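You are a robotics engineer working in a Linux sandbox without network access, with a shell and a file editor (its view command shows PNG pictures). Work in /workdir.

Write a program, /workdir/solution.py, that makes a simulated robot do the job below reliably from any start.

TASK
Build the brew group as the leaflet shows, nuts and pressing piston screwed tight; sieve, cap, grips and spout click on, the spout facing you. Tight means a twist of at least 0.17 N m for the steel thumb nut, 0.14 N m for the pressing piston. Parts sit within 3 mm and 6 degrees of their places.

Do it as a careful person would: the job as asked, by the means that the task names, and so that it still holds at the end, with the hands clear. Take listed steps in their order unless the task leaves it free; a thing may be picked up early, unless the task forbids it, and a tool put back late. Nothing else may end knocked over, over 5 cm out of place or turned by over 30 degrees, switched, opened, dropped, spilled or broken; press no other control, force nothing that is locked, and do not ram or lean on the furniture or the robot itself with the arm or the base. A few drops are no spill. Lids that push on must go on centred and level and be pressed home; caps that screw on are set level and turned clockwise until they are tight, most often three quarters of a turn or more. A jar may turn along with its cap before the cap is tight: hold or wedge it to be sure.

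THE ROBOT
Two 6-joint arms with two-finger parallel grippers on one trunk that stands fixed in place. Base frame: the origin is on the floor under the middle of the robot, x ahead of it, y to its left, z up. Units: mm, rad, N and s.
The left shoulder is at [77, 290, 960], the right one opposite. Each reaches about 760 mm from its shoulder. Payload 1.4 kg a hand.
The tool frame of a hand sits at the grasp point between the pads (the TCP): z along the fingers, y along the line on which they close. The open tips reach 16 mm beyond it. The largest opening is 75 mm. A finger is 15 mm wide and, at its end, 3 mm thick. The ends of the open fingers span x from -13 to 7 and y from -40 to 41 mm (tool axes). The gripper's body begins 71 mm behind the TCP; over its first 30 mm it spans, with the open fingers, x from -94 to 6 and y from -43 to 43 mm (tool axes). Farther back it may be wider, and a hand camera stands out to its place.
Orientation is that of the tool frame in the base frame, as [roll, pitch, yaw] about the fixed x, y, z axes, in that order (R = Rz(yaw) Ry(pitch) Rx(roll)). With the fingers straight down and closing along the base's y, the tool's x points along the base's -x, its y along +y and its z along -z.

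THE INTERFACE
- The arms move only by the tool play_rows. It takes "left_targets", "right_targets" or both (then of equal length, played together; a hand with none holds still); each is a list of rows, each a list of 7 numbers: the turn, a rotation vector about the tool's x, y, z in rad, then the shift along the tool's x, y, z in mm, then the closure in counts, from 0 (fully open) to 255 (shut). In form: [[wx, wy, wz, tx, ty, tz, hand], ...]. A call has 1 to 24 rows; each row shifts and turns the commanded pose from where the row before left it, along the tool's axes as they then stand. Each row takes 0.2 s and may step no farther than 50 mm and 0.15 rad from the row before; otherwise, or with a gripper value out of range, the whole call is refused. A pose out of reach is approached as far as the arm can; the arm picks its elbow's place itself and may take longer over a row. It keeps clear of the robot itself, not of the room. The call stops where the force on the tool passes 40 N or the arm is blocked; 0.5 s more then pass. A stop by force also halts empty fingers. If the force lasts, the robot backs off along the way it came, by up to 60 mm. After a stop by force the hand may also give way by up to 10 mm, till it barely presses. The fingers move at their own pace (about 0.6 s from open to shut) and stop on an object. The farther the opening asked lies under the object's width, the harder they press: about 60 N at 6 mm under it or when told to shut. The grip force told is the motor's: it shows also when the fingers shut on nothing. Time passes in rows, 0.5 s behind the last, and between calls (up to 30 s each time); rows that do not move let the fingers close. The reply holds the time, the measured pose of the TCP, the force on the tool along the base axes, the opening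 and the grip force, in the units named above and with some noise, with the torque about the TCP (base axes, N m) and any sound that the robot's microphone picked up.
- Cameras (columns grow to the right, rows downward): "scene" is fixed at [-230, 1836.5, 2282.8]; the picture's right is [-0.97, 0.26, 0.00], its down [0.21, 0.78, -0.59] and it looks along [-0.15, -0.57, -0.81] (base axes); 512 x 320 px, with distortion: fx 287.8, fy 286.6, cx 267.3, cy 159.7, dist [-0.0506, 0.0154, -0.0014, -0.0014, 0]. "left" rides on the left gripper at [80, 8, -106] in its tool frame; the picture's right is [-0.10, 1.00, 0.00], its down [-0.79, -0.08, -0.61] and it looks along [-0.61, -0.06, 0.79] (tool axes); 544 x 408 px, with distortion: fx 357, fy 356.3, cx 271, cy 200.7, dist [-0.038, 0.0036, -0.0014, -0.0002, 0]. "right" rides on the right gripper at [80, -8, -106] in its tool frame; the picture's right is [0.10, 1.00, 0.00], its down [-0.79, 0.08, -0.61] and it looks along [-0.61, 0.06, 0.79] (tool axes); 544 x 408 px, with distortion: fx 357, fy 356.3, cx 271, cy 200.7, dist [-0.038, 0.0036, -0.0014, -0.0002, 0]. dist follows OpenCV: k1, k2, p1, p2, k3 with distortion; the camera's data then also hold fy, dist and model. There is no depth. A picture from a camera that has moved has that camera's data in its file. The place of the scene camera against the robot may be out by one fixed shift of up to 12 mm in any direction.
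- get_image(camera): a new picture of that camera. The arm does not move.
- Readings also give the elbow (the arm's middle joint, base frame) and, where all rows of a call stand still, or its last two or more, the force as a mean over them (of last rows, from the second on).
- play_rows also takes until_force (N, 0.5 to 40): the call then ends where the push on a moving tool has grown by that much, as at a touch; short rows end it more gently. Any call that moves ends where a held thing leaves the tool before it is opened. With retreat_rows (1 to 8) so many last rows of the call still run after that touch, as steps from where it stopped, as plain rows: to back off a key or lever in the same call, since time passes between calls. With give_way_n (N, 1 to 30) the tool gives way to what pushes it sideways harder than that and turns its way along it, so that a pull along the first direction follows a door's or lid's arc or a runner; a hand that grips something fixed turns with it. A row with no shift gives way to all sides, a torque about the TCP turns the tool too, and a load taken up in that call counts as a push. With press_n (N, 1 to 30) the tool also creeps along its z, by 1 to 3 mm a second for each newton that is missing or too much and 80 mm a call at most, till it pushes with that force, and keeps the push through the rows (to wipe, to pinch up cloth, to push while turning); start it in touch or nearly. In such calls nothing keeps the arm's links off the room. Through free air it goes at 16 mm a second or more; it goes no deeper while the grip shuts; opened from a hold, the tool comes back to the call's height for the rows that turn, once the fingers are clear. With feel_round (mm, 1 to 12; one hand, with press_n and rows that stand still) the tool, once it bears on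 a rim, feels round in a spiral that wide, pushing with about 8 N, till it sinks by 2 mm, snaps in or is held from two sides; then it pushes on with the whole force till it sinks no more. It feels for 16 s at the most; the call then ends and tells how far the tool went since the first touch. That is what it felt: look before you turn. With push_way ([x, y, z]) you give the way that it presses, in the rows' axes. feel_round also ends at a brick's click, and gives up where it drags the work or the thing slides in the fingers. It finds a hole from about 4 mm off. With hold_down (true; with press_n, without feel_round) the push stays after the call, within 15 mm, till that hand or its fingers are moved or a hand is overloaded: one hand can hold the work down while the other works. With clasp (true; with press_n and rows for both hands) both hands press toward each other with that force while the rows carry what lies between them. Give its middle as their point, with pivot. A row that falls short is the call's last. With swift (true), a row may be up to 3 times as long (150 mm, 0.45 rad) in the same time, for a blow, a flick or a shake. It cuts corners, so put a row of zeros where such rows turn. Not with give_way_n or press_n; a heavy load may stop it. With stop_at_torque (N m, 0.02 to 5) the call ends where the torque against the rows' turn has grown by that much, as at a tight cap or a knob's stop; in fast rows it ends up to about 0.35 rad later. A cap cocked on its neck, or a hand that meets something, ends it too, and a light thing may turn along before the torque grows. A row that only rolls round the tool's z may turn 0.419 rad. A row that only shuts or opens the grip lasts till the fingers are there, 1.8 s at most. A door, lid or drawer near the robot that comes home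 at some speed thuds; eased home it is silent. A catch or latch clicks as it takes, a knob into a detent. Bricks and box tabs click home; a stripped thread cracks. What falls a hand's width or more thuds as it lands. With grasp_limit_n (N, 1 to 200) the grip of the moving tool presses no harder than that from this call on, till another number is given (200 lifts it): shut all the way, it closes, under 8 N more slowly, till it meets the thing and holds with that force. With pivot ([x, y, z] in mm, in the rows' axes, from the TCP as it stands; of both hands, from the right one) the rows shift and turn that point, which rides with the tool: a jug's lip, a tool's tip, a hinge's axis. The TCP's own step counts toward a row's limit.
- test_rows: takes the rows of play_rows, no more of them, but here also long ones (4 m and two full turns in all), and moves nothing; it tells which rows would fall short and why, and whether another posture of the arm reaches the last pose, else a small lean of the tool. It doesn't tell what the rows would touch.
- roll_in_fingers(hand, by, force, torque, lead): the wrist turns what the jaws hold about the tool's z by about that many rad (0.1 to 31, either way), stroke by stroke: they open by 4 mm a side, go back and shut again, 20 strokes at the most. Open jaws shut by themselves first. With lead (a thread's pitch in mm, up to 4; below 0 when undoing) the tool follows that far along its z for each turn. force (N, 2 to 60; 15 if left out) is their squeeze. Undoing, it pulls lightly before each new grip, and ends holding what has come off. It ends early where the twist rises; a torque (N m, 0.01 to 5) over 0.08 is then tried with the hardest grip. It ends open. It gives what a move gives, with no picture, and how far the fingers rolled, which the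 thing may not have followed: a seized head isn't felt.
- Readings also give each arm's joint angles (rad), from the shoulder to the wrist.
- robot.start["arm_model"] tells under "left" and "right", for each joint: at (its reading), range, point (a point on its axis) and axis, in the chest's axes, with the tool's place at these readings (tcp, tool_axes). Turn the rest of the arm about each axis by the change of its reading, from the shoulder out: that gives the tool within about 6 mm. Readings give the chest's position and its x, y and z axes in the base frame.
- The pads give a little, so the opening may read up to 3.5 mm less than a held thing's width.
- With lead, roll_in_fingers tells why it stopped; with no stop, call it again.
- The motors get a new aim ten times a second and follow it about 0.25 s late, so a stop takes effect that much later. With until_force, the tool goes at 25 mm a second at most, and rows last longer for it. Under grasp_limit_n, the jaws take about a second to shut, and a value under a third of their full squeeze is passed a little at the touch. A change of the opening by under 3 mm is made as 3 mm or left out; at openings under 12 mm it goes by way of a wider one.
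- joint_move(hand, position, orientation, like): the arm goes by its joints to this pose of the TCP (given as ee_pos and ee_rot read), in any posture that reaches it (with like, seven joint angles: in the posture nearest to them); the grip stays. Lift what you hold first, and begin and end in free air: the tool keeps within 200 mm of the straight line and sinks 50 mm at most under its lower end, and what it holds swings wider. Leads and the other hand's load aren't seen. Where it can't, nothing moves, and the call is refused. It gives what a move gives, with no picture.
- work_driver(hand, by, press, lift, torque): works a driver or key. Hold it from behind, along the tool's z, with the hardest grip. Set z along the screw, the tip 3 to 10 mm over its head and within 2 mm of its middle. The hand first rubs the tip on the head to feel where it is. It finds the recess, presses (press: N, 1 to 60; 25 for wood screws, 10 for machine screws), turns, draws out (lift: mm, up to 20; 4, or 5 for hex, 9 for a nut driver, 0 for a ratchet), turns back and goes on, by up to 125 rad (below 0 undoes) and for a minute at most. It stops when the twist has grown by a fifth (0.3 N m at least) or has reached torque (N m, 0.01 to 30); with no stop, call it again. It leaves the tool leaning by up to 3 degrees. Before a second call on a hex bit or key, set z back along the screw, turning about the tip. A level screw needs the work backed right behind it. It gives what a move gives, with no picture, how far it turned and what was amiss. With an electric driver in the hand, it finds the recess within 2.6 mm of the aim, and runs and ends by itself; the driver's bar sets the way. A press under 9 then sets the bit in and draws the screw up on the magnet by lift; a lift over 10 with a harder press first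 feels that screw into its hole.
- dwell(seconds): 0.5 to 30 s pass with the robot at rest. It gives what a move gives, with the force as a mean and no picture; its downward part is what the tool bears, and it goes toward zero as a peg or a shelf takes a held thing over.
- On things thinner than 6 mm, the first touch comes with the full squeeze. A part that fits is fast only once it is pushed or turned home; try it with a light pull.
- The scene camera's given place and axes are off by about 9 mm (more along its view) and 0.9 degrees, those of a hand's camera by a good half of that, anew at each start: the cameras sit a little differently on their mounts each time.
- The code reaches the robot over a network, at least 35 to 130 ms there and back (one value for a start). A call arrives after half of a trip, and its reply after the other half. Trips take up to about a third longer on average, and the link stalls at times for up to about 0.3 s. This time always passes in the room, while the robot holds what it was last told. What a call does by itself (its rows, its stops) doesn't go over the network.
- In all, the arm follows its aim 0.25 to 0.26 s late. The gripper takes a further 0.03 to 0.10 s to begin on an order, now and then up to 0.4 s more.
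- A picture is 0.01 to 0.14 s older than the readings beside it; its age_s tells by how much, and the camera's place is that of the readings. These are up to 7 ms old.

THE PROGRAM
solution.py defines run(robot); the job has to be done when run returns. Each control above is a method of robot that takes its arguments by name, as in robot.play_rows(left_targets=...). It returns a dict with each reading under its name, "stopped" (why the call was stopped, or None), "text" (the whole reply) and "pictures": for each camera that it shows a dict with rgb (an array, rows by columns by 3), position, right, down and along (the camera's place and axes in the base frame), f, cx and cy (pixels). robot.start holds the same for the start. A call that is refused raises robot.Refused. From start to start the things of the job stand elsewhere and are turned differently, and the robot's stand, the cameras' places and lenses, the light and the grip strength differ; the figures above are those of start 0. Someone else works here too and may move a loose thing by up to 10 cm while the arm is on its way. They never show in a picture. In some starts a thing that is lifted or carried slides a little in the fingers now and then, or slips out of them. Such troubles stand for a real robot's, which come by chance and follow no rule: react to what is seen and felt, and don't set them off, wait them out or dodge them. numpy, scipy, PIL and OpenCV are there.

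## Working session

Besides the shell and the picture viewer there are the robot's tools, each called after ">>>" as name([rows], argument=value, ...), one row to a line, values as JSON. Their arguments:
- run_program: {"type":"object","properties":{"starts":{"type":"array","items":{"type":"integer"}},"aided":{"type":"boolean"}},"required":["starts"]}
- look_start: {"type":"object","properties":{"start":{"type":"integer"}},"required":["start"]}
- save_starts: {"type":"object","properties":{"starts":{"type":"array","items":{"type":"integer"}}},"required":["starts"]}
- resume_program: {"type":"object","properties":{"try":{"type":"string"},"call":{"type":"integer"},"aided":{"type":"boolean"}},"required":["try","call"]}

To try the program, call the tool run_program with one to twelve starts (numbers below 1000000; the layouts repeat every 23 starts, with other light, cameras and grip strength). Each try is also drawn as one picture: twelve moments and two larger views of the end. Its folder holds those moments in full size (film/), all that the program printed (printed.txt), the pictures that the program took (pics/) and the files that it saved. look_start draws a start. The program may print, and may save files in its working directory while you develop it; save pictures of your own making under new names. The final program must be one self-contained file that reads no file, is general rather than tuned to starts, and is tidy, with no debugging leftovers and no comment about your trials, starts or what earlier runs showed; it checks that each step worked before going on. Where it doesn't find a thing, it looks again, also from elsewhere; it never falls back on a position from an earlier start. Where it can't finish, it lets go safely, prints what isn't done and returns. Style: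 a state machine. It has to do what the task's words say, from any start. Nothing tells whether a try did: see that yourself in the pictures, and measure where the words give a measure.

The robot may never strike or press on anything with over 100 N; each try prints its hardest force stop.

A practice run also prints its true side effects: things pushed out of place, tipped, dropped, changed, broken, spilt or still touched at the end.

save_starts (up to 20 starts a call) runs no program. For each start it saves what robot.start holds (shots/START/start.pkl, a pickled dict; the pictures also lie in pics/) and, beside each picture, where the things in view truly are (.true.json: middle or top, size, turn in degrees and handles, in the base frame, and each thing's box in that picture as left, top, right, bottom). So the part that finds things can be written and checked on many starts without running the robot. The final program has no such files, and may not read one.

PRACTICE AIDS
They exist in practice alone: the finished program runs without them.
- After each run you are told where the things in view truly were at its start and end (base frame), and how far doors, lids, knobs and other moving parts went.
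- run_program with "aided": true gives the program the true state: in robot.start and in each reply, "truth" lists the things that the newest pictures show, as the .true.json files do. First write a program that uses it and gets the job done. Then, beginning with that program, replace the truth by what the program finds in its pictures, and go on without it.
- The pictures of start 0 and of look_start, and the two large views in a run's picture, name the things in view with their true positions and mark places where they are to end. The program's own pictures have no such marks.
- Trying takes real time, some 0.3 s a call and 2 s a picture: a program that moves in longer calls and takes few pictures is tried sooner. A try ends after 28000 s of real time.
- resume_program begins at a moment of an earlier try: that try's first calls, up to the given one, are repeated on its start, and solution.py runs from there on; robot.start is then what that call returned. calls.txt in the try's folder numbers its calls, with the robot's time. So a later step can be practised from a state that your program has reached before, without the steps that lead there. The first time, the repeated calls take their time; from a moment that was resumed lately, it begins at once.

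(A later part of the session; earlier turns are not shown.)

```bash
cd /workdir && sed -n 1,300p src/m_worker.py
```

```text
# ---------------------------------------------------------------- skills: moving, looking, taking and fitting

SURVEY = {  # x, y, z, heading, pitch, lean
    "left": ((270, 540, 970, -40, 5, -5), (310, 480, 940, -20, 10, -15), (410, 550, 940, -50, 15, 5),
             (470, 370, 940, 90, 10, 0), (500, 410, 1000, -40, 15, 10), (440, 330, 940, -40, 15, -10),
             (310, 310, 940, -40, 15, -15), (500, 120, 940, -30, 15, -15), (400, 20, 940, -70, 15, 0)),
    "right": ((300, -440, 940, 50, 5, 10), (370, -420, 940, 30, 10, 15), (490, -370, 940, 90, -30, 0),
              (520, -280, 970, 30, 15, 0), (420, -240, 940, -40, 10, 0), (310, -260, 940, 30, 15, 15),
              (420, -280, 940, 50, 15, 10), (450, -120, 940, 90, 5, 0), (360, 50, 940, 40, 15, 15))}
CLOSE_UPS = ((0, -85, -75, 60), (0, -85, 75, 25), (0, 85, 75, 50), (0, 85, -75, 30), (1, -85, 95, 45))  # board, x, y, elevation
IN_FINGERS = sigmas((1.0, 0.2, 1.0), (1.0, 3.0, 1.0))
SLID = sigmas((5, 0, 5), (0, 20, 0))
PLAY = sigmas(0.15, 0.2)


class Worker:
    def __init__(self, robot):
        self.body = Body(robot)
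        self.arms = list(self.body.arms.values())
        self.bench, self.base, self.built = None, None, {}
        self.drag_force = 4.0

    # -- moving

    def space(self, arm, but=None):
        other = self.body.other(arm)
        return Space(arm, self.bench, but, [other.balls(other.q)])

    def travel(self, arm, goal, width=None):
        """Takes an arm to a posture on a free way; the other arm makes room if it has to."""
        other = self.body.other(arm)
        if self.space(arm).clearance(goal) < min(Space(arm, self.bench).clearance(goal), 5):
            self.park(other)
        change = width is not None and abs(width - arm.width) > 3
        early = change and self.space(arm).clearance(arm.q, width) > 8
        arm.width = width if early else arm.width
        way = self.space(arm).path(goal, patient=self.parked(other))
        if way is None and not self.parked(other):
            if not np.allclose(goal, parking(arm)):
                self.park(other)
            way = self.space(arm).path(goal)
        if way is None:
            raise Trouble("no free way for the %s arm" % arm.hand)
        done = self.body.follow(arm, way, 30 if len(way) > 1 else 40, width if early else None)
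        if not done or (abs(offset(arm.pose_at(goal), arm.tool)) > sigmas(16, 4)).any():
            raise Trouble("the %s arm was held up" % arm.hand)
        if change and not early:
            self.body.grip(arm, width)

    def parked(self, arm):
        return abs(arm.q - parking(arm)).max() < 0.1

    def park(self, arm):
        if not self.parked(arm):
            self.travel(arm, parking(arm))

    # -- looking

    def survey(self):
        """Pictures of the whole bench from well above it; each time from somewhat other places."""
        shots = []
        for arm in self.arms:
            for k, (*place, heading, pitch, lean) in enumerate(SURVEY[arm.hand]):
                elsewhere = standing(*RANDOM.normal(0, [20, 20, 0, 0.15]) * bool(self.bench))
                goal = arm.joints_for(hand_pose(place, heading * DEG, pitch * DEG, lean * DEG) @ elsewhere).clip(*JOINT_RANGE)
                if not self.bench:
                    self.body.follow(arm, [goal], width={0: 75, 1: 45, 2: 14}.get(k))
                elif self.space(arm).clearance(goal) > 12:
                    self.travel(arm, goal, 14)
                shots.append(self.body.look(arm))
            self.park(arm) if self.bench else self.body.follow(arm, [parking(arm)])
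        return shots

    def adjust(self, shots, sightings):
        calibrate(self.arms, [sighting for sighting in sightings if sighting.count > 20])
        for shot in shots:
            shot.locate()

    def register(self, shots, boards, spread, reaches):
        """Fits the arms' errors and the places of the boards and the base to the edges in some pictures."""
        things, landmarks = self.bench.things if self.bench else [], boards + [self.base] * bool(self.base)
        sightings = [Sighting(shot, landmark, things, spread, reaches) for shot in shots for landmark in landmarks]
        self.adjust(shots, [sighting for sighting in sightings if sighting.support > 0.35])
        self.bench = Bench(boards, *colour_plan(shots, "table"), things)

    def take_stock(self, steps):
        """Calibrates the cameras and the arms on the boards and the base, and finds the parts."""
        self.bench = self.base = None
        for arm in self.arms:
            self.body.rest(arm)
            self.body.follow(arm, [parking(arm)])
        shots = self.survey()
        for arm in self.arms:
            own = [shot for shot in shots if shot.arm is arm]
            fit_mount(arm, own[:2] + own[4::2])
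            arm.tint = table_tint([shot.picture for shot in own])
        self.adjust(shots, [])
        boards = rough_boards(shots)
        for reach in (50, 25, 10):
            self.adjust(shots, [Sighting(shot, board, [], sigmas(8, 3), (reach, reach), ColourPicture(shot, ["wood"], ["table"]))
                                for shot in shots for board in boards])
        self.register(shots, boards, sigmas(8, 3), (5, 4, 3, 2))
        self.base = Thing("base", self.find_base(shots))
        self.bench.things = [self.base]
        self.register(shots, boards, sigmas(8, 3), (4, 3, 2, 1.5))
        self.register(shots, boards, sigmas(8, 3), (3, 2, 1.5, 1.5))
        self.find_parts(shots, steps)
        shots += self.close_ups()
        self.register(shots, boards, sigmas(5, 0.5), (8, 6, 4, 3, 2))
        self.register(shots, boards, sigmas(8, 3), (3, 2, 1.5, 1.5))
        for thing in self.find_parts(shots, steps):
            self.bench.things.append(thing)
            if not self.inspect(thing):
                self.bench.things.remove(thing)

    def close_ups(self):
        """Pictures of the boards from as low as the arms work."""
        shots = []
        for k, arm in enumerate(self.arms):
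            for across, x, y, elevation in CLOSE_UPS:
                board = self.bench.boards[k - across]
                with contextlib.suppress(Trouble):
                    spot = apply(board.T, [(x, SIDE[arm.hand] * y, 20)])
                    shots.append(self.view_of(board, 210, [arm], shots[-1:], elevation, spot))
            self.park(arm)
        return shots

    def search(self, steps):
        """Finds the boards and the loose parts anew."""
        shots = self.survey()
        for board in self.bench.boards:
            starts = board.T, fit_by_colour(board.kind, board.T, shots)
            board.T = max((fit_thing(board.kind, T, shots, self.bench.things, LYING_FLAT) for T in starts), key=first)[1]
        self.bench = Bench(self.bench.boards, *colour_plan(shots, "table"), self.bench.things)
        self.find_parts(shots, steps)

    def find_base(self, shots, near=np.zeros(3), within=2000):
        score, T = Search(self.bench, shots, self.loose).find("base", near, within)
        if score < 0.3:
            raise Trouble("the base was not found")
        options = T, T @ turn(Z, np.pi)
        if self.base:
            return max(options, key=lambda option: option[:3, 0] @ self.base.T[:3, 0])
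        return max(options, key=lambda option: label_contrast(option, shots))

    @property
    def loose(self):
        return [thing for thing in self.bench.things if thing is not self.base and thing not in self.built]

    def find_parts(self, shots, steps):
        """Finds the parts for some steps anew. Gives those that were known before and are not found again."""
        earlier, self.bench.things = self.loose, [self.base, *self.built]
        search, lost = Search(self.bench, shots, self.bench.things), []
        queue = [(kind, False) for kind in sorted((step.kind for step in steps), key=list(PAINT).index)]
        for kind, deferred in queue:
            known = next((thing for thing in earlier if thing.kind == kind and thing not in lost
                          and all(np.linalg.norm(thing.middle - other.middle) > 12 for other in self.loose)), None)
            score, T = search.find(kind, hint=known and known.T)
            stayed = known and score > 0.28 and np.linalg.norm(Thing(kind, T).middle - known.middle) < 20
            if not (stayed or deferred) and 0.28 < score < 0.5:  # it may be another part, so those are found first
                queue.append((kind, True))
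            elif stayed or score > (FOUND if known else 0.28):
                self.bench.things.append(Thing(kind, T))
                search.add(self.bench.things[-1])
            elif known:
                lost.append(known)
            trace_thing(kind, score, T)
        return lost

    def view_of(self, thing, distance, arms, shots=(), elevation=55, points=None):
        """A picture of a thing, or of some points at it, from another side than the given ones."""
        return self.body.look(self.aim_at(thing, distance, arms, [shot.camera for shot in shots], elevation, points))

    def aim_at(self, thing, distance, arms, cameras, elevation, points=None):
        """Takes the best placed of the arms to a good view, and gives that arm."""
        points = apply(thing.T, probes(thing.kind)) if points is None else points
        screens = [other.shown() for other in self.bench.things if other is not thing and np.linalg.norm(other.middle - thing.middle) < 220]
        options = []
        for arm in arms:
            other = self.body.other(arm)
            hand = [Shown(solid, [Link(other.tool @ T)]) for solid, T in other.shapes()] if len(arms) == 1 else []
            space = self.space(arm) if hand else Space(arm, self.bench)
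            cost, goal = space.viewpoint(points, distance, cameras, elevation, screens + hand)
            options.append((cost + 0.25 * self.parked(arm) + np.linalg.norm(SHOULDERS[arm.hand] - thing.middle) / 2000, arm, goal))
        _, arm, goal = min(options, key=first)
        if goal is None:
            raise Trouble("no view of the " + thing.kind)
        if len(arms) > 1 and np.linalg.norm(self.body.other(arm).tool[:3, 3] - thing.middle) < 250:
            self.park(self.body.other(arm))
        self.travel(arm, goal, WIDEST)
        return arm

    def inspect(self, thing):
        """Takes a close look at a loose part from two sides, or more if it is unclear or not where it was."""
        shots, others = [], [other for other in self.bench.things if other is not thing]
        for extra, enough in ((0, None), (0, FOUND), (120, FOUND), (0, 0.36), (120, 0.33), (0, 0.3)):
            shots = shots[-3:] + [self.view_of(thing, 160 + 1.2 * thing.solid.radius + extra, self.arms, shots[-2:])]
            if enough:
                score, T = Search(self.bench, shots, others).find(thing.kind, thing.middle, 60 if len(shots) == 2 else 160, thing.T)
                trace_thing(thing.kind, score, T, shots)
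                if score > 0.3:
                    moved = np.linalg.norm(apply(T, thing.solid.middle) - thing.middle)
                    thing.T = T
                    if score > enough and moved < (30 if score > FOUND else 5):
                        return True
        return False

    def move_build(self, T):
        for thing in [*self.built, self.base]:
            thing.T = T @ inv(self.base.T) @ thing.T

    def measure(self, shots, holder=None, free=None):
        """Fits the build, the hands and a held part to pictures that were all taken as things now stand.

        Gives the likeness of each thing, and for each arm the change from its own reckoning to the fit.
        """
        stand = Link(self.base.T, sigmas((0.7, 0.7, 0.02), (0.01, 0.01, 0.4)))
        tools = {arm: Link(arm.tool, sigmas(0.6, 0.1)) for arm in self.arms}
        items = {self.base: Shown(self.base.solid, [stand])}
        for thing in self.built:
            spread = sigmas(2, 4) if thing is free else PLAY
            items[thing] = Shown(thing.solid, [stand, Link(inv(stand.T) @ thing.T, spread)])
        if holder:
            free = holder.held
            items[free] = Shown(free.solid, [tools[holder], Link(PAD, IN_FINGERS), Link(inv(PAD) @ holder.in_hand)])
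        views = []
        for shot in shots:
            other = self.body.other(shot.arm)
            hand = [Shown(solid, [tools[other], Link(T)], 0) for solid, T in other.shapes()]
            views.append(shot.view([*items.values(), *hand], tools[shot.arm]))
        fit(views, (7, 5, 4, 3, 2, 1.5), 300)
        if free and fit_anew(free.kind, items[free], shots, views, SLID if holder else sigmas((2, 2, 6), 7)):
            fit(views, (3, 2, 1.5), 300)
        for thing, item in items.items():
            thing.T = chained(item.links)
        if holder:
            holder.in_hand = chained(items[free].links[1:])
        trace_views(views, items[free or self.base])
        return ({thing: mean_likeness(thing.kind, item, shots, views) for thing, item in items.items()},
                {arm: tools[arm].T @ inv(arm.tool) for arm in self.arms})

    # -- the base

    def look_at_base(self):
        shots, riders = [], [Thing(thing.kind, inv(self.base.T) @ thing.T) for thing in self.built]
        for _ in range(3):
            shots.append(self.view_of(self.base, 290, [arm for arm in self.arms if not arm.held], shots))
            score, T = refit_base(self.base.T, shots, self.loose, riders)
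            if score < FOUND and len(shots) > 1:
                score, T = refit_base(self.find_base(shots, self.base.middle, 200), shots, self.loose, riders)
            trace_thing("base", score, T)
            if score > FOUND:
                return self.move_build(T)
        raise Trouble("the base was not found")

    def drag_base(self, goal):
        """Takes the base by a rod, bears half its weight and slides it some way toward its goal."""
        taken = (self.bench.ground(PLAN) > TABLE) | (self.bench.room == 0) & (PLAN[..., 0] > self.bench.near_edge + 20)
        for thing in self.loose:
            taken[cells_of(thing.cloud)] = True
        room, options = depth_in(~taken) - depth_in(taken), []
        for side in (1, -1):
            way = pulls(self.base.T, goal, side, room)
            for part in (way, way[:1]):
                if found := rod_grasp(self.arms, self.bench, self.base, side, part):
                    options.append((base_error(part[-1][1], goal, room) + found[0], side, part, *found[1:]))
                    break
        if not options:
            raise Trouble("no hold on the base")
        _, side, way, arm, tool = min(options, key=first)
        self.park(self.body.other(arm))
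        self.travel(arm, arm.joints_for(tool @ shift(z=-LIFT)), 36)
        self.body.line(arm, tool)
        self.body.grip(arm, 0)
        for pull, _ in way if 4 < arm.width < 10 else ():
            self.move_build(dragged(self.base.T, side, self.haul(arm, pull)))
        self.body.rest(arm)
        self.body.line(arm, arm.tool @ shift(z=-LIFT), width=36)

    def haul(self, arm, pull):
        """Pulls ever harder until the hand has come most of a way. Gives the way it came."""
        start, force, moved = arm.tool, 0.7 * self.drag_force, np.zeros(3)
        for attempt in range(4):
            shares = np.r_[0, 0, np.linspace(0, 1, int(np.linalg.norm(pull - moved) / 5) + 2), np.ones(4)]
            efforts = np.r_[0.33, 0.67, np.ones(len(shares) - 4), 0.5, 0]
            path = [arm.joints_for(pose(moved + share * (pull - moved)) @ start) for share in shares]
            forces = np.outer(efforts, force * unit(pull - moved) + 10 * Z)
            self.body.play(arm, [aim + arm.pushing(q, push) for aim, q, push in zip(arm.lead(path), path, forces)])
            moved = (arm.tool - start)[:3, 3] * [1, 1, 0]
            left = (pull - moved) @ unit(pull)
            force = self.drag_force = np.clip(force + 0.12 * left + (left > 0.6 * np.linalg.norm(pull)), 1, 16)
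            trace('  haul', arm.hand, pull, moved, force)
            if left < 2 + 0.15 * np.linalg.norm(pull):
                break
        return moved

    # -- taking and putting down

    def last_look(self, arm, thing):
        """A part's likeness from just over it, and how far off the arm reckons it. The things round it tell the height."""
```

```bash
cd /workdir && sed -n 300,580p src/m_worker.py
```

```text
        """A part's likeness from just over it, and how far off the arm reckons it. The things round it tell the height."""
        shot, tool = self.body.look(arm), Link(arm.tool, sigmas(1.0, 0.05))
        near = [other for other in self.bench.things + self.bench.boards
                if other is not thing and np.linalg.norm(other.middle - thing.middle) < 150 + other.solid.radius]
        spreads = np.outer([3] + [1] * len(near), sigmas((0.5, 0.5, 0.05), (0.02, 0.02, 0.3)))
        items = [Shown(one.solid, [Link(pose(one.middle), spread), Link(pose(-one.middle) @ one.T)])
                 for one, spread in zip([thing, *near], spreads)]
        view = shot.view(items, tool)
        fit([view], (10, 9, 7, 5, 4, 3, 2, 1.5), 160)
        trace_views([view], items[0])
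        seen = arm.tool @ inv(tool.T) @ chained(items[0].links)
        return likeness(thing.kind, shot, view, items[0])[0], apply(seen, thing.solid.middle) - thing.middle

    def take(self, thing, move):
        """Picks a part up. Tells whether it was there."""
        arm, body = move.arm, self.body
        self.park(body.other(arm))
        self.travel(arm, arm.joints_for(shift(z=LIFT) @ move.pick), move.opening)
        score, miss = self.last_look(arm, thing)
        trace('  take', thing.kind, arm.hand, score, miss)
        if score < 0.25 or np.linalg.norm(miss) > 8:
            return False
        tool = pose(miss) @ move.pick
        body.line(arm, shift(z=16) @ tool)
        if np.linalg.norm((arm.tool - tool)[:2, 3]) > (move.opening - move.grasp.width) / 5:
            body.correct(arm, shift(z=14) @ tool)
        if not self.close_on(thing, move, tool):
            return False
        body.line(arm, shift(z=LIFT) @ arm.tool)
        thing.T = arm.tool @ arm.in_hand
        return True

    def close_on(self, thing, move, tool):
        """Comes down on a part from just above and shuts the fingers. Tells whether they hold it as planned."""
        arm, body = move.arm, self.body
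        sunk = self.space(arm).sunk(shift(z=-0.5) @ tool, move.opening)
        body.line(arm, shift(z=sunk + 0.5) @ tool, 5)
        for attempt in range(3):
            error = body.settle(arm, shift(z=sunk + 1.3 * attempt) @ tool, PAD[:3, 3], within=1.4, tries=3)
            if thing.kind == "piston ring":  # the inner finger comes to rest on the ring's peg
                body.push(arm, PAD[:3, 3], Z, 3)
            slip = offset(arm.tool, tool)
            body.grip(arm, 0, SQUEEZE.get(thing.kind, 200))
            excess = arm.width - move.grasp.width
            trace('  shut', arm.width, move.grasp.width, error, slip * [1, 1, 1, 57, 57, 57])
            if -5.5 < excess < 1.8:
                arm.held, arm.in_hand = thing, nudge(np.eye(4), slip * [1, 0, 1, 0, 1, 0]) @ inv(move.grasp.T)
                return True
            if excess < 0 or attempt == 2:
                break
            body.grip(arm, move.opening)
        self.let_go(arm, move.opening)
        return False

    def let_go(self, arm, width, up=LIFT):
        self.body.rest(arm)
        if arm.held:
            arm.held.T, arm.held = arm.tool @ arm.in_hand, None
        self.body.line(arm, shift(z=up) @ arm.tool, 10, width)

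    def put_down(self, move):
        arm, thing = move.arm, move.arm.held
        self.park(self.body.other(arm))
        tool = move.goal @ move.grasp.T
        cloud = apply(tool @ arm.in_hand, thing.solid.extremes)
        tool = shift(z=(self.bench.ground(cloud) - cloud[:, 2]).max()) @ tool
        self.travel(arm, arm.joints_for(shift(z=LIFT) @ tool))
        self.body.line(arm, shift(z=-3.5) @ tool, 7)
        self.let_go(arm, min(move.grasp.width + 16, WIDEST))

    # -- fitting

    def off_seat(self, thing, seat):
        """The twist from a seat to a built part, leaving out the turns that make no difference."""
        twists = offset(seat, thing.T @ symmetries(thing.kind, 360))
        return twists[np.linalg.norm(twists[:, 3:], axis=1).argmin()]

    def seat_of(self, step):
        """Where a step's part belongs, given how the part that takes it stands."""
        seat = self.base.T @ step.seat
        for host, earlier in self.built.items():
            if host.kind == HOSTS.get(step.kind):
                due, mouth_ = self.base.T @ earlier.seat, apply(seat, step.depth * Z)
                seat = pose((apply(nudge(due, self.off_seat(host, due)) @ inv(due), mouth_) - mouth_) * [0.8, 0.8, 1]) @ seat
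        return seat

    def present(self, arm, step, spin, earlier):
        """Holds the part over its seat and looks at both with both cameras. Gives the seat as the arm reckons it."""
        thing, other, cloud = arm.held, self.body.other(arm), arm.held.solid.cloud
        foot = cloud[cloud[:, 2] < 12]
        foot, seat = foot[::len(foot) // 30 + 1], None
        for attempt in range(4):
            tool = self.seat_of(step) @ shift(z=step.depth + 7) @ spin @ inv(arm.in_hand)
            if leeway(arm.joints_for(tool), 0.46) < 0.02:
                raise Trouble("the %s sits too far askew in the fingers" % thing.kind)
            if np.linalg.norm((tool - arm.tool)[:3, 3]) > 20:
                self.travel(arm, arm.joints_for(pose(10 * Z + self.seat_of(step)[:3, 2] * [16, 16, 4]) @ tool))
            elif self.space(arm).clearance(arm.joints_for(tool)) < Space(arm, self.bench).clearance(arm.joints_for(tool)) - 10:
                self.park(other)
            self.body.line(arm, tool, 6)
            thing.T = arm.tool @ arm.in_hand
            own = self.body.look(arm)
            if seat is not None and not self.parked(other):
                side = self.body.look(other)
            else:
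                side = self.view_of(thing, 185 + thing.solid.radius / 2, [other], [own, *earlier], 25, apply(thing.T, np.r_[foot, foot - 7 * Z]))
            earlier[:] = [side]
            before, stand = arm.in_hand, self.base.T
            scores, changes = self.measure([own, side], arm)
            trace('  scores', np.array(list(scores.values())), 'hand', offset(before, arm.in_hand) * [1, 1, 1, 57, 57, 57],
                  'shift', [apply(changes[a], thing.middle) - thing.middle for a in self.arms], true_in(self.base, thing))
            if scores.pop(thing) < 0.25 - 0.04 * attempt or max(scores.values()) < 0.2:
                seat, arm.in_hand = None, before
                self.move_build(stand)
                continue
            seat = inv(changes[arm]) @ self.seat_of(step) @ spin
            if np.linalg.norm(offset(seat, arm.tool @ arm.in_hand)[3:6 if thing.kind in NOT_ROUND else 5]) < step.askew * max(attempt, 1):
                break
        if seat is None:
            raise Trouble("the %s is not seen over its seat" % thing.kind)
        return seat

    def short_of(self, arm, seat):
        """How far the held part still is from its seat; without end if it is beside it."""
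        twist = offset(seat, arm.tool @ arm.in_hand)
        return twist[2] if np.linalg.norm(twist[:2]) < 4 else np.inf

    def enter(self, arm, entry, depth):
        """Pecks with the held part round the mouth of its seat until it goes in so deep. Tells whether it did."""
        body, axis, point = self.body, entry[:3, 2], arm.in_hand[:3, 3]
        span = min(arm.held.solid.radius, 40) if arm.held.kind in NOT_ROUND else 12

        def height():
            return offset(entry, arm.tool @ arm.in_hand)[2]

        stir = 1.5
        for attempt in range(5):
            if self.short_of(arm, entry) < -depth:
                break
            spot = entry @ pose(RANDOM.normal(0, 0.25 * attempt ** 0.5, 3) * [1, 1, 0])
            error = body.settle(arm, spot @ inv(arm.in_hand), point, axis, 0.5, (1.5, 12), 7, span)
            trace('  over', error, offset(entry, spot)[:2], offset(entry, arm.tool @ arm.in_hand) * [1, 1, 1, 57, 57, 57])
            body.advance(arm, spot @ inv(arm.in_hand), point, axis, 5.5 if axis[2] > 0.5 else 3)
            trace('  peck', offset(entry, arm.tool @ arm.in_hand) * [1, 1, 1, 57, 57, 57])
            if height() > -depth:
                landed = apply(arm.tool, point)
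                body.push(arm, point, axis, 4 if axis[2] > 0.5 else 5.5, stir)
                trace('  stir', offset(entry, arm.tool @ arm.in_hand) * [1, 1, 1, 57, 57, 57], stir)
                stir *= np.interp(np.linalg.norm(apply(arm.tool, point) - landed), (0.5, 4), (1.25, 0.75))
        return self.short_of(arm, entry) < -depth

    def insert(self, arm, step, seat):
        """Works the held part into its seat. Tells whether it went in."""
        body, axis, point = self.body, seat[:3, 2], arm.in_hand[:3, 3]
        if step.kind == "piston ring":  # it goes on as far as the finger in it lets it, and drops from there
            return self.enter(arm, seat @ shift(z=step.depth), min(apply(inv(arm.in_hand), TIP * Z)[2], 3.3) - 2)
        if not self.enter(arm, seat @ shift(z=step.depth), 1.2 if step.press else 2.7):
            if not step.press or self.short_of(arm, seat) > step.depth + 1.5:
                return False
        if self.short_of(arm, seat) > step.proud + 5 and not step.press:
            body.line(arm, seat @ shift(z=step.proud - 3) @ inv(arm.in_hand), 6)
            trace('  slid', offset(seat, arm.tool @ arm.in_hand) * [1, 1, 1, 57, 57, 57])
        for force, stir in ((0.5 * step.press, 1.5), (step.press, 0), (1.4 * step.press, 2)) if step.press else ((4, 1), (9, 2.5), (20, 3)):
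            if body.snapped if step.press else self.short_of(arm, seat) < step.proud + (1.5 if force < 10 else 3):
                return True
            body.push(arm, point, axis, force, stir)
            trace('  push', force, stir, offset(seat, arm.tool @ arm.in_hand) * [1, 1, 1, 57, 57, 57])
        return self.short_of(arm, seat) < (step.depth - 2.5 if step.press else step.proud + 6) or bool(step.press and body.snapped)

    def unhand(self, arm, thing, width):
        """Lets go of a built part, with the fingers as wide as there is room for."""
        space, widths = self.space(arm, thing), width + 2 * np.array([9, 6, LET_GO])
        arm.held = None
        self.let_go(arm, next((w for w in widths if tightness(space, arm.tool, 22 * Z, w) > 3), widths[-1]), 22)

    def tamp(self, ring):
        """Pushes the high side of a piston ring that hangs askew down to the top of the piston, with the fingers shut."""
        body, outward = self.body, -unit(ring.T[2, 2] * ring.T[:3, 2] * [1, 1, 0])
        spot = apply(self.seat_of(self.built[ring]), 19 * Z) + 15 * outward
        choices = np.array([[hand_pose(spot, heading * DEG, pitch * DEG) @ shift(z=-TIP)]
                            for heading in range(-180, 180, 15) for pitch in (-10, 0, 10, 20)])
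        (tool,), arm = handiest(self.arms, self.bench, ring, choices, 0, 0.5 * abs(choices[:, 0, :3, 1] @ outward))
        self.travel(arm, arm.joints_for(shift(z=24) @ tool), 0)
        body.line(arm, shift(z=4) @ tool, 7)
        error = body.settle(arm, shift(z=-3) @ tool, TIP * Z, Z, 1.0, (3.5, 14), 4)
        body.advance(arm, shift(z=-3) @ tool, TIP * Z, Z, 10)
        trace('  tamp', arm.hand, error, outward, tool[:3, 0], tool[:3, 2], apply(arm.tool, TIP * Z) - spot)
        self.let_go(arm, 0, 30)

    def swivel(self, spout, angle):
        """Turns the spout, and the plunger with it, by an angle."""
        body, spot = self.body, apply(spout.T, 8 * Z)
        choices = np.array([[hand_pose(spot, yaw_of(spout.T) + heading * DEG + turned, pitch * DEG) @ shift(z=-TIP) for turned in (0, angle)]
                            for heading in (65, 90, 115, -90) for pitch in (-10, 0, 10, 20, 30)])
        (start, end), arm = handiest(self.arms, self.bench, spout, choices, 34, 0)
        self.travel(arm, arm.joints_for(shift(z=24) @ start), 34)
        body.line(arm, start, 7)
        body.settle(arm, start, PAD[:3, 3], within=1.0, tries=4)
        body.grip(arm, 0, 12)
        body.line(arm, end @ inv(start) @ arm.tool, 5)
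        body.settle(arm, end, PAD[:3, 3], within=0.8, short=(-3, 3), tries=3, span=30)
        trace('  swivel', arm.hand, arm.width, offset(end, arm.tool) * [1, 1, 1, 57, 57, 57])
        self.let_go(arm, 34, 24)

    def withdraw(self, arm, step, seat):
        self.body.line(arm, seat @ shift(z=step.depth + 12) @ inv(arm.in_hand), 8)

    def misfit(self, thing, shots):
        """A built part's likeness in pictures, and the twist by which it is off its seat."""
        scores, _ = self.measure(shots, free=thing)
        twist = self.off_seat(thing, self.seat_of(self.built[thing]))
        trace('  misfit', thing.kind, scores[thing], twist * [1, 1, 1, 57, 57, 57], true_in(self.base, thing))
        return scores[thing], twist

    def fresh_views(self, thing):
        """A picture of a built part with each hand, from other places than where they are."""
        for arm in self.arms:
            self.aim_at(thing, 190 + thing.solid.radius, [arm], [hand.tool @ hand.mount for hand in self.arms], 35)
        return [self.body.look(arm) for arm in self.arms if not self.parked(arm)]

    # -- screwing

    def run_on(self, arm):
        """Turns a part that has just been set on its thread as far as the hand can, so that the thread takes."""
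        thing, sweep = arm.held, [arm.tool]
        thing.T, arm.held = arm.tool @ arm.in_hand, None
        space, onward = self.space(arm, thing), pose(thing.middle) @ turn(Z, -15 * DEG) @ pose(-thing.middle)
        while len(sweep) < 10:
            q = arm.joints_for(onward @ sweep[-1])
            if leeway(q) < 0.03 or space.clearance(q) < 0:
                break
            sweep.append(onward @ sweep[-1])
        self.body.play(arm, turning(arm, sweep, 5), swift=True)
        trace('  run on', len(sweep), 'lag', (arm.aim - arm.at_ease) * 1000, 'off', offset(sweep[-1], arm.tool) * [1, 1, 1, 57, 57, 57])

    def screw(self, thing, step):
        """Turns a part down its thread with a light grip that slips in the end, then tightens it. Tells whether it is tight."""
        seat, width, body = self.seat_of(step), HOLDS[thing.kind][0][2], self.body
        arm, sweep = widest_sweep(self.arms, self.bench, thing, seat)
        if arm is None:
            raise Trouble("no hand can turn the " + thing.kind)
        self.park(body.other(arm))
        self.travel(arm, arm.joints_for(shift(z=24) @ sweep[0]), width + SCREW_PLAY)
        body.line(arm, sweep[0], 7)
        body.settle(arm, sweep[0], PAD[:3, 3], within=1.5, short=(-1.5, 2.5), tries=2)
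        tight = False
        for stroke in range(8):
            body.play(arm, [width + SCREW_PLAY, *swinging_back(arm, sweep), 0] if stroke else [0], swift=True, grasp_limit_n=15)
            if abs(arm.width - width) > 4:
                break
            free = body.play(arm, turning(arm, sweep, 4), swift=True, stop_at_torque=0.2)
            trace('  stroke', free, 'off', offset(sweep[-1], arm.tool) * [1, 1, 1, 57, 57, 57], arm.width, body.reading[arm.hand + "_ft_torque"])
            stiff = not free or abs(body.reading[arm.hand + "_ft_torque"][2]) > 0.1
            if DEV.peek: self.misfit(thing, [body.look(arm)]); trace(true_of(thing.kind, thing.middle))
            body.rest(arm)
            if (stiff or stroke == 7) and (tight := self.tighten(arm, sweep, width, step.torque)):
                break
        self.let_go(arm, width + SCREW_PLAY, 20)
        return tight

    def tighten(self, arm, sweep, width, torque):
        """Takes a part hard and twists it with more than a torque, then with about twice that. Tells whether it held out."""
        self.body.play(arm, [width + SCREW_PLAY, *swinging_back(arm, sweep, 2), 0], swift=True, grasp_limit_n=200)
        return abs(arm.width - width) < 4 and all(any(self.resists(arm, torque + more) for _ in range(2)) for more in (0.2, 0.35))

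    def resists(self, arm, torque):
        """Twists what the fingers hold clockwise; some of the torque is lost in the arm. Tells whether it hardly gave way."""
        before, lag = arm.q[5], arm.resistance(arm.q)[1][5]
        twisting = jacobian(arm.hand, arm.q)[5] * -1000 * torque / STIFFNESS - lag * np.eye(6)[5]
        self.body.play(arm, [arm.at_ease + share * twisting for share in (0.5, 1, 1, 1)])
        trace('  tighten', (arm.q[5] - before) * 1000, (arm.aim - arm.at_ease) * 1000, self.body.reading[arm.hand + "_ft_torque"], arm.width)
        return before - arm.q[5] < 0.012
```

```bash
cd /workdir && cat src/n_job.py src/z_dev.py src/l_screw.py src/c3_steps.py
```

```text
# ---------------------------------------------------------------- the job, as a state machine

SQUEEZE = {"piston ring": 12}
PATIENCE = 16  # how often a state may be entered for one step


class Job:
    """Each state is a method that gives the name of the next one."""

    def __init__(self, robot):
        self.worker, self.steps, self.state = Worker(robot), list(STEPS), "survey"
        self.thing, self.move, self.seat, self.side_views = None, None, None, []
        self.visits, self.faults = collections.Counter(), []

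    def run(self):
        while self.state:
            trace_state(self)
            self.visits[self.state] += 1
            try:
                self.state = getattr(self, self.state)() if self.visits[self.state] <= PATIENCE else "finish"
            except (Trouble, self.worker.body.robot.Refused) as trouble:
                print("Trouble: %s." % trouble)
                self.state = "survey" if self.state == "survey" else "recover"

    def survey(self):
        self.worker.take_stock(self.steps)
        return "choose"

    def search(self):
        if self.visits["search"] > 5:
            return "finish"
        self.worker.search(self.steps)
        return "choose"

    def stand(self, step):
        """Where the base is to stand for a step: near the robot, but at first with room for the pin in front of it."""
        bench = self.worker.bench
        ahead = 464 if step.kind in ("ejector piston", "locking pin") else np.clip(bench.near_edge + 42, 366, 385)
        middle = np.mean([board.T[1, 3] for board in bench.boards])
        return standing(ahead, middle - np.clip(middle, -15, 15), TABLE, -np.pi / 2)

    def base_is_placed(self):
        stand = self.stand(self.steps[0])
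        leeway = [30, 24, 12 * DEG] if stand[0, 3] > 400 else [16, 11, 3.5 * DEG]
        return (abs(offset(stand, self.worker.base.T)[[0, 1, 5]]) < leeway).all()

    def handling(self, thing):
        step = next(step for step in self.steps[:1] + STEPS if step.kind == thing.kind)
        seat = self.stand(step) @ step.seat if self.state == "clear_way" else self.worker.seat_of(step)
        return Handling(self.worker.arms, self.worker.bench, thing, step, seat)

    def lane(self, points):
        """How far points are from the way of the base to its last stand."""
        corners = [T[:2, 3] for T in (self.worker.base.T, self.stand(self.steps[0]), self.stand(self.steps[-1]))]
        line = np.linspace(corners[:2], corners[1:], 8).reshape(-1, 2)
        return np.linalg.norm(points[..., None, :2] - line, axis=-1).min(-1)

    def clear_way(self):
        worker = self.worker
        for thing in worker.loose:
            cloud = thing.cloud
            if (self.lane(cloud) < np.where(worker.bench.ground(cloud) > TABLE, 0, 145)).any():
                if not worker.inspect(thing):
                    continue
                allowed = self.lane(PLAN) > 190 + thing.solid.radius
                if move := self.handling(thing).detour(allowed):
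                    if worker.take(thing, move):
                        worker.put_down(move)
                    return "clear_way"
        return "place_base"

    def place_base(self):
        self.worker.look_at_base()
        if self.base_is_placed():
            return "choose"
        self.worker.drag_base(self.stand(self.steps[0]))
        return "place_base"

    def choose(self):
        if not self.steps:
            return "face"
        if len(self.worker.built) < 3 and not self.base_is_placed():
            return "clear_way"
        parts = [thing for thing in self.worker.loose if thing.kind == self.steps[0].kind]
        if not parts:
            return "search"
        self.thing = min(parts, key=lambda thing: np.linalg.norm(thing.middle - self.worker.base.middle))
        return "fetch"

    def fetch(self):
        worker, thing = self.worker, self.thing
        racked = any(np.linalg.norm((T - thing.T)[:3, 3]) < 5 for T in worker.bench.racked(thing.kind))
        if (self.visits["fetch"] > 1 or not racked) and not worker.inspect(thing):
            return "search"
        self.move, direct = self.handling(thing).next_move()
        trace_move(self.move, direct)
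        if self.move is None:
            raise Trouble("the %s cannot be picked up" % thing.kind)
        if not worker.take(thing, self.move):
            return "fetch"
        if direct:
            self.side_views, worker.body.snapped = [], False
            return "present"
        worker.put_down(self.move)
        return "fetch"

    def present(self):
        self.seat = self.worker.present(self.move.arm, self.steps[0], self.move.goal, self.side_views)
        return "insert"

    def insert(self):
        worker, step, arm = self.worker, self.steps[0], self.move.arm
        if worker.insert(arm, step, self.seat):
            return "release"
        worker.withdraw(arm, step, self.seat)
        return "present" if self.visits["insert"] % 3 else "recover"

    def release(self):
        worker, step, arm = self.worker, self.steps[0], self.move.arm
        height = worker.short_of(arm, self.seat) if step.torque else 0
        worker.built[self.thing] = step
        if step.torque:
            worker.run_on(arm)
        worker.unhand(arm, self.thing, self.move.grasp.width)
        self.thing.T = worker.seat_of(step) @ shift(z=height) @ self.move.goal
        return "check"

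    def check(self):
        """Looks at the part just placed; from elsewhere too, if it does not seem to sit right."""
        worker, step, thing = self.worker, self.steps[0], self.thing
        due = thing.T
        for elsewhere in (thing.kind == "piston ring", True):
            thing.T = due
            shots = worker.fresh_views(thing) if elsewhere else [worker.body.look(arm) for arm in worker.arms]
            score, twist = worker.misfit(thing, shots)
            low = twist[2] < 2.2 + (step.proud if step.torque else 0)
            tilt = np.linalg.norm(twist[3:5 if thing.kind == "spout" else 6])
            if score > 0.25 and low and np.linalg.norm(twist[:2]) < 2.5 and tilt < 5 * DEG:
                if step.press and not worker.body.snapped:
                    return "regrip" if self.visits["regrip"] < 3 else self.put_up_with("has not clicked")
                return "screw" if step.torque else "face" if thing.kind == "spout" else "done"
            if thing.kind == "piston ring" and score > 0.35 and tilt > 9 * DEG:
                break
        if score > 0.3:
            remedy = "tamp" if thing.kind == "piston ring" else "regrip"
            return remedy if self.visits[remedy] < 4 else self.put_up_with("does not sit right")
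        del worker.built[thing]
        return "search"

    def tamp(self):
        self.worker.tamp(self.thing)
        self.thing.T = self.worker.seat_of(self.steps[0])
        return "check"

    def face(self):
        """The spout swivels at a touch: sees that it faces the robot, once it is on and again at the end."""
        worker = self.worker
        spout = next(thing for thing in worker.built if thing.kind == "spout")
        score, twist = worker.misfit(spout, worker.fresh_views(spout))
        if score < FOUND or abs(twist[5]) > 3 * DEG:
            if self.visits["face"] < 6:
                if score > FOUND:
                    worker.swivel(spout, -twist[5].clip(-1, 1))
                return "face"
            self.faults += ["The spout is not seen to face the robot."] * (not self.steps)
        return "done" if self.steps else "finish"

    def regrip(self):
        """Takes a part again that is in its seat but not home."""
        worker, arm, thing = self.worker, self.move.arm, self.thing
        hold = self.move._replace(grasp=self.move.grasp._replace(T=inv(arm.in_hand)), opening=self.move.grasp.width + 2 * LET_GO)
        tool = thing.T @ hold.grasp.T
        if leeway(arm.joints_for(tool)) < 0.04 or abs(tool[2, 1]) > 0.14:
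            tool = pose(apply(tool, PAD[:3, 3]), (self.seat @ hold.grasp.T)[:3, :3]) @ inv(PAD)
        worker.travel(arm, arm.joints_for(shift(z=22) @ tool), hold.opening)
        if not worker.close_on(thing, hold, tool):
            return "check"
        del worker.built[thing]
        return "insert"

    def screw(self):
        worker, step = self.worker, self.steps[0]
        tight = worker.screw(self.thing, step)
        if tight:
            self.thing.T = worker.seat_of(step) @ shift(z=1)
        score, twist = worker.misfit(self.thing, [worker.body.look(arm) for arm in worker.arms if not worker.parked(arm)])
        if score < 0.25 or np.linalg.norm(twist[:2]) > 4:
            return "check"
        if tight and twist[2] < 3.2:
            return "done"
        return "screw" if self.visits["screw"] < 10 else self.put_up_with("is not tight")

    def put_up_with(self, fault):
        self.faults.append("The %s %s." % (self.thing.kind, fault))
        return "done"

    def done(self):
        self.steps.pop(0)
        self.thing, self.seat = None, None
        self.visits.clear()
        return "choose"

    def recover(self):
        """Frees both hands, and finds the base again."""
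        worker = self.worker
        for arm in worker.arms:
            worker.body.rest(arm)
            if arm.held and self.seat is not None and worker.short_of(arm, self.seat) < self.steps[0].depth + 5:
                worker.withdraw(arm, self.steps[0], self.seat)
            elif not arm.held and arm.closure == 255:
                worker.let_go(arm, arm.width + 10, 25)
        worker.look_at_base()
        for arm in worker.arms:
            if arm.held:
                arm.held.T = arm.tool @ arm.in_hand
                worker.put_down(self.handling(arm.held).to_bench() or self.handling(arm.held).anyhow())
        return "check" if self.thing in worker.built else "choose"

    def finish(self):
        """Lays down what is still held, takes the hands clear and tells what is not done."""
        worker = self.worker
        for arm in 2 * worker.arms if worker.bench else ():
            with contextlib.suppress(Trouble, worker.body.robot.Refused):
                if arm.held:
                    worker.put_down(self.handling(arm.held).anyhow())
                worker.park(arm)
        self.faults += ["The %s is not fitted." % step.kind for step in self.steps]
        print("\n".join(self.faults) or "The brew group is built.")


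# development hooks (stripped by the build)
import pickle, sys, time, os, json, traceback
VERBOSE = 1
np.set_printoptions(legacy='1.25')
class DEV: limit = 1500; calls = 0; truth = []; pics = 0; stop = None; time = 0; seen = collections.Counter(); most = 4; skip = True; peek = False; cant = False
def trace(*a, level=1):
    if level <= VERBOSE: print('%4d' % DEV.calls, *[np.round(x, 2 if np.abs(x).max() < 1 else 1).tolist() if isinstance(x, (np.ndarray, float, np.floating)) or isinstance(x, list) and x and isinstance(x[0], np.ndarray) else x for x in a], flush=True)
def trace_call(arm, r):
    extra = [l for l in r['text'].split('\n') if l and not l.startswith(('left_', 'right_', 'time', 'chest', 'left joints', 'right joints'))]
    if extra or r['stopped']: trace('   !', arm.hand, r['time'], r['stopped'], str(extra)[:330])
def trace_motion(arm, r, aims):
    with open('motion.pkl', 'ab') as f: pickle.dump((DEV.calls, arm.hand, arm.q, arm.aim, np.array(aims), read_joints(arm.hand, r), bool(arm.held), [x.name for x in traceback.extract_stack()[-7:-2]], r[arm.hand + '_contact_force'], r[arm.hand + '_ft_torque'], r[arm.hand + '_gripper_width']), f)
def true_of(kind, middle):
    c = [t for t in DEV.truth if KIND.get(t['name'], t['name']) == kind]
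    if not c: return 'no truth'
    t = min(c, key=lambda t: np.linalg.norm(middle - t['centre'])); return f"off {(middle - t['centre']).round(1).tolist()} true yaw {t['yaw']} tilt {t['tilt']}"
def true_in(base, thing):
    if not DEV.truth: return ''
    b = [t for t in DEV.truth if t['name'] == 'brew group base'][0]; c = [t for t in DEV.truth if KIND.get(t['name'], t['name']) == thing.kind]
    if not c: return 'no truth'
    t = min(c, key=lambda t: np.linalg.norm(thing.middle - t['centre']))
    return f"mine {apply(inv(base.T), thing.middle).round(1).tolist()} true {apply(inv(standing(*b['centre'][:2], 740, b['yaw'] * DEG)), t['centre']).round(1).tolist()} tilt {t['tilt']} z {t['foot_top_z']}"
def trace_thing(kind, score, T, shots=()):
    if T is None: return trace('  found', kind, 'NONE')
    th = Thing(kind, T); trace('  found', kind, score, th.middle.round(), 'yaw', round(yaw_of(T) / DEG), 'lean', round(lean_of(kind, T) / DEG), true_of(kind, th.middle))
    if shots: it = th.shown(); trace_views([s.view([it]) for s in shots], it)
def trace_views(views, item):
    try: sheet([overlay(v, crop=item, pad=45, size=420, text=str(DEV.calls)) for v in views], len(views), 'v%04d.jpg' % DEV.calls)
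    except Exception as e: trace('no overlay', e)
def trace_move(m, direct):
    DEV.cant = m is None
    trace('  plan', 'NONE' if m is None else f"{'seat' if direct else 'bench'} {m.cost:.1f} {m.arm.hand} pick{angle_between(m.pick[:3,2],-Z)/DEG:.0f} put{angle_between((m.goal@m.grasp.T)[:3,2],-Z)/DEG:.0f} w{m.grasp.width:.0f}+{m.opening-m.grasp.width:.0f} {m.goal[:3,3].round()}")
class Halt(BaseException): pass
def trace_state(job):
    if job.state == 'choose' and hasattr(job, 'after_survey'): job.steps = job.after_survey; del job.after_survey
    b = job.worker.body; robot, reading = b.robot, b.reading; b.robot = None; b.reading = {k: v for k, v in reading.items() if k != 'pictures'}
    blob = pickle.dumps(job); b.robot = robot
    import zlib; open('ck%04d.pkl' % DEV.calls, 'wb').write(zlib.compress(blob, 1))
    DEV.seen[job.state, len(job.steps)] += 1
    if DEV.skip and job.state == 'choose' and job.visits['insert'] >= 5: trace('SKIP'); job.done()
    if DEV.skip and DEV.cant:
        DEV.cant = False; trace('SKIP')
        if job.steps[0].kind == 'head plate': raise Halt()
        job.state = job.done()
    if DEV.stop and DEV.stop(job) or DEV.seen[job.state, len(job.steps)] > (12 if job.state in ('place_base', 'screw', 'clear_way') else 4 if job.state == 'recover' else 3 if job.state == 'search' else 8): raise Halt()
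class Counted:
    def __init__(self, robot): self._r = robot
    def __getattr__(self, name):
        f = getattr(self._r, name)
        if not callable(f) or name == 'Refused': return f
        def call(**kw):
            if time.time() - DEV.t0 > DEV.limit: raise Halt()
            r = f(**kw); DEV.calls += 1; DEV.time = r.get('time', DEV.time)
            if name == 'get_image':
                DEV.pics += 1; new = r.get('truth') or []
                for t in new:
                    old = [o for o in DEV.truth if o['name'] == t['name'] and not any(o is n for n in new)]
                    twin = t['name'] in ('long spring', 'side frame', 'steel thumb nut', 'release grip')
                    DEV.truth = [o for o in DEV.truth if not (any(o is x for x in old) and (not twin or np.linalg.norm(np.subtract(o['centre'], t['centre'])) < 25))] + [t]
            return r
        return call
def dev_run(robot, stop=None, hook=None, steps=None):
    sys.stdout = open('out.txt', 'w', buffering=1); DEV.t0 = time.time(); DEV.stop = stop
    import types, zlib; m = sys.modules.setdefault(Job.__module__, types.ModuleType('x'))
    for k, v in list(globals().items()):
        if isinstance(v, type) and not hasattr(m, k): setattr(m, k, v)
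    Thing.__getstate__ = lambda s: {k: v for k, v in s.__dict__.items() if k != 'solid'}
    Thing.__setstate__ = lambda s, d: s.__dict__.update(d, solid=SOLIDS[d['kind']])
    if robot.start.get('time', 1) > 0:
        run, call = open('/workdir/resume.txt').read().split(); DEV.calls = int(call)
        job = pickle.loads(zlib.decompress(open('/workdir/runs/%s/ck%04d.pkl' % (run, DEV.calls), 'rb').read())); job.worker.body.robot = Counted(robot)
        for a in job.worker.arms: a.__dict__.setdefault('bias', np.zeros(6))
        job.worker.built = {t: min((s for s in STEPS if s.kind == o.kind), key=lambda s: np.abs(s.seat - o.seat).sum()) for t, o in job.worker.built.items()}
        if steps: job.steps = steps(int(os.getcwd().split('start')[-1]))
        job.steps = [min((s for s in STEPS if s.kind == o.kind), key=lambda s: np.abs(s.seat - o.seat).sum()) for o in job.steps]
    else:
        job = Job(Counted(robot))
        if steps: job.after_survey = steps(int(os.getcwd().split('start')[-1]))
    try: (hook or Job.run)(job)
    except Halt: pass
    except Exception: traceback.print_exc(file=sys.stdout)
# ---------------------------------------------------------------- working on parts that are in place

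SCREW_PLAY = 12.0  # how much wider than the part the fingers are as they swing back
SCREW_TIPS = {"thumb nut": 8.5, "pressing piston": 47.0}  # how high over its seat the fingertips stay


def handiest(arms, bench, thing, choices, width, costs):
    """Of several rows of tool poses at a built part, the one that an arm takes most easily and with most room; and that arm."""
    best = np.inf, None, None
    for arm in arms:
        space = Space(arm, bench, thing)
        for tools, cost in zip(choices, costs + strain(arm, choices, [24 * Z]).max(1)):
            if cost < best[0] and (gap := min(tightness(space, tool, 24 * Z, width) for tool in tools)) > 3:
                best = min(best, (cost + 0.3 * max(8 - gap, 0), tools, arm), key=first)
    if best[2] is None:
        raise Trouble("no hand gets at the " + thing.kind)
    return best[1:]


def widest_sweep(arms, bench, thing, seat):
    """The arm and the tool poses, in clockwise order, for the longest strokes that can screw a part down."""
    best, tips = (0, None, None), np.r_[thing.T[:2, 3], max(seat[2, 3], thing.T[2, 3] - 5) + SCREW_TIPS[thing.kind]]
    for arm, pitch in itertools.product(arms, (0, 6, 12, 20)):
        space, run = Space(arm, bench, thing), []
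        for heading in range(150, -151, -15):
            tool = hand_pose(tips, heading * DEG, pitch * DEG) @ shift(1, 0, -TIP - 0.1 * pitch)
            postures = arm.rough_joints(np.array([tool, shift(z=24) @ tool]))
            free = leeway(postures[0]) > 0.1 and leeway(postures[1], 0.48) > 0.03
            run = run + [tool] if free and space.clearance(postures[0], HOLDS[thing.kind][0][2] + SCREW_PLAY) > 1 else []
            if len(run) > 2:
                travel = np.ptp(arm.rough_joints(np.array(run[-10:]))[:, :5], axis=0).sum()
                best = max(best, (len(run[-10:]) - pitch / 8 - travel, arm, run[-10:]), key=first)
    trace('  sweep', best[0], best[1] and best[1].hand, best[2] and len(best[2]), best[2] and angle_between(best[2][0][:3, 2], -Z) / DEG)
    return best[1:]


def turning(arm, sweep, weight):
    """Aims that take the hand through a sweep while it bears down with a weight."""
    path = [arm.joints_for(T) for T in sweep + 2 * sweep[-1:]]
    weights = np.r_[weight / 2, np.full(len(sweep) - 1, weight), 0, 0]
    return [aim + arm.pushing(q, -weight * Z) for aim, q, weight in zip(arm.lead(path), path, weights)]


def swinging_back(arm, sweep, most=99):
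    """Aims that take the hand back from where it is in a sweep, by so many of its poses."""
    here = np.linalg.norm(offset(arm.tool, np.array(sweep))[:, 3:], axis=1).argmin()
    back = sweep[max(here - most, 0):max(here, 1)][::-1]
    return arm.lead([arm.joints_for(shift(z=1.5) @ T) for T in back + 2 * back[-1:]])


# ---------------------------------------------------------------- the leaflet's steps

class Step:
    """A part, its seat on the base, how deep it goes in, and how it is made fast.

    The fuss tells how much a tilted hand hinders the fitting. Some parts are still proud of their seats when let go.
    """

    def __init__(self, kind, seat, depth, fuss=1.0, press=0, proud=0.0, torque=0.0):
        self.kind, self.seat, self.depth, self.fuss = kind, seat, depth, fuss
        self.press, self.proud, self.torque = press, proud, torque
        self.askew = (1.2 if kind in ("cylinder", "side frame", "head plate") else 2.5) * DEG


STEPS = [
    Step("ejector piston", shift(z=15), 24.3),
    Step("locking pin", pose(PIN_HOLE + 30.2 * Y) @ turn(X, np.pi / 2), 29.5),
    Step("piston ring", shift(z=48.9), 11.1, fuss=3, proud=8.5),
    Step("sieve", shift(z=55.5), 4.5, press=22),
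    Step("cylinder", shift(z=41), 98),
    *[Step("spring", shift(s * ROD_X, 0, 61), 78) for s in (1, -1)],
    *[Step("side frame", shift(s * FRAME_X, 0, 14.9), 22.2, fuss=2) for s in (1, -1)],
    Step("head plate", shift(z=120.8), 18.2),
    *[Step("thumb nut", shift(s * ROD_X, 0, 127.2), 11.8, fuss=3, proud=7.5, torque=0.17) for s in (-1, 1)],
    Step("pressing piston", shift(z=105.2), 24, fuss=3, proud=5, torque=0.14),
    Step("plunger", shift(z=145.2), 19.6, fuss=0.5),
    Step("cap", shift(z=165.2), 10, fuss=2, press=22),
    Step("spout", shift(z=180.1), 8.9, fuss=2, press=22),
    *[Step("grip", shift(s * TAB_X, 0, 127.2), 7.5, fuss=3, press=22) for s in (-1, 1)],
]
HOSTS = {"piston ring": "ejector piston", "sieve": "ejector piston", "pressing piston": "head plate",
         "plunger": "pressing piston", "cap": "plunger", "spout": "cap", "grip": "head plate"}
LIFT = 45.0  # how far the hand comes straight down on a part, and lifts it
LET_GO = 3.5  # how far each finger opens to let go at a seat
```

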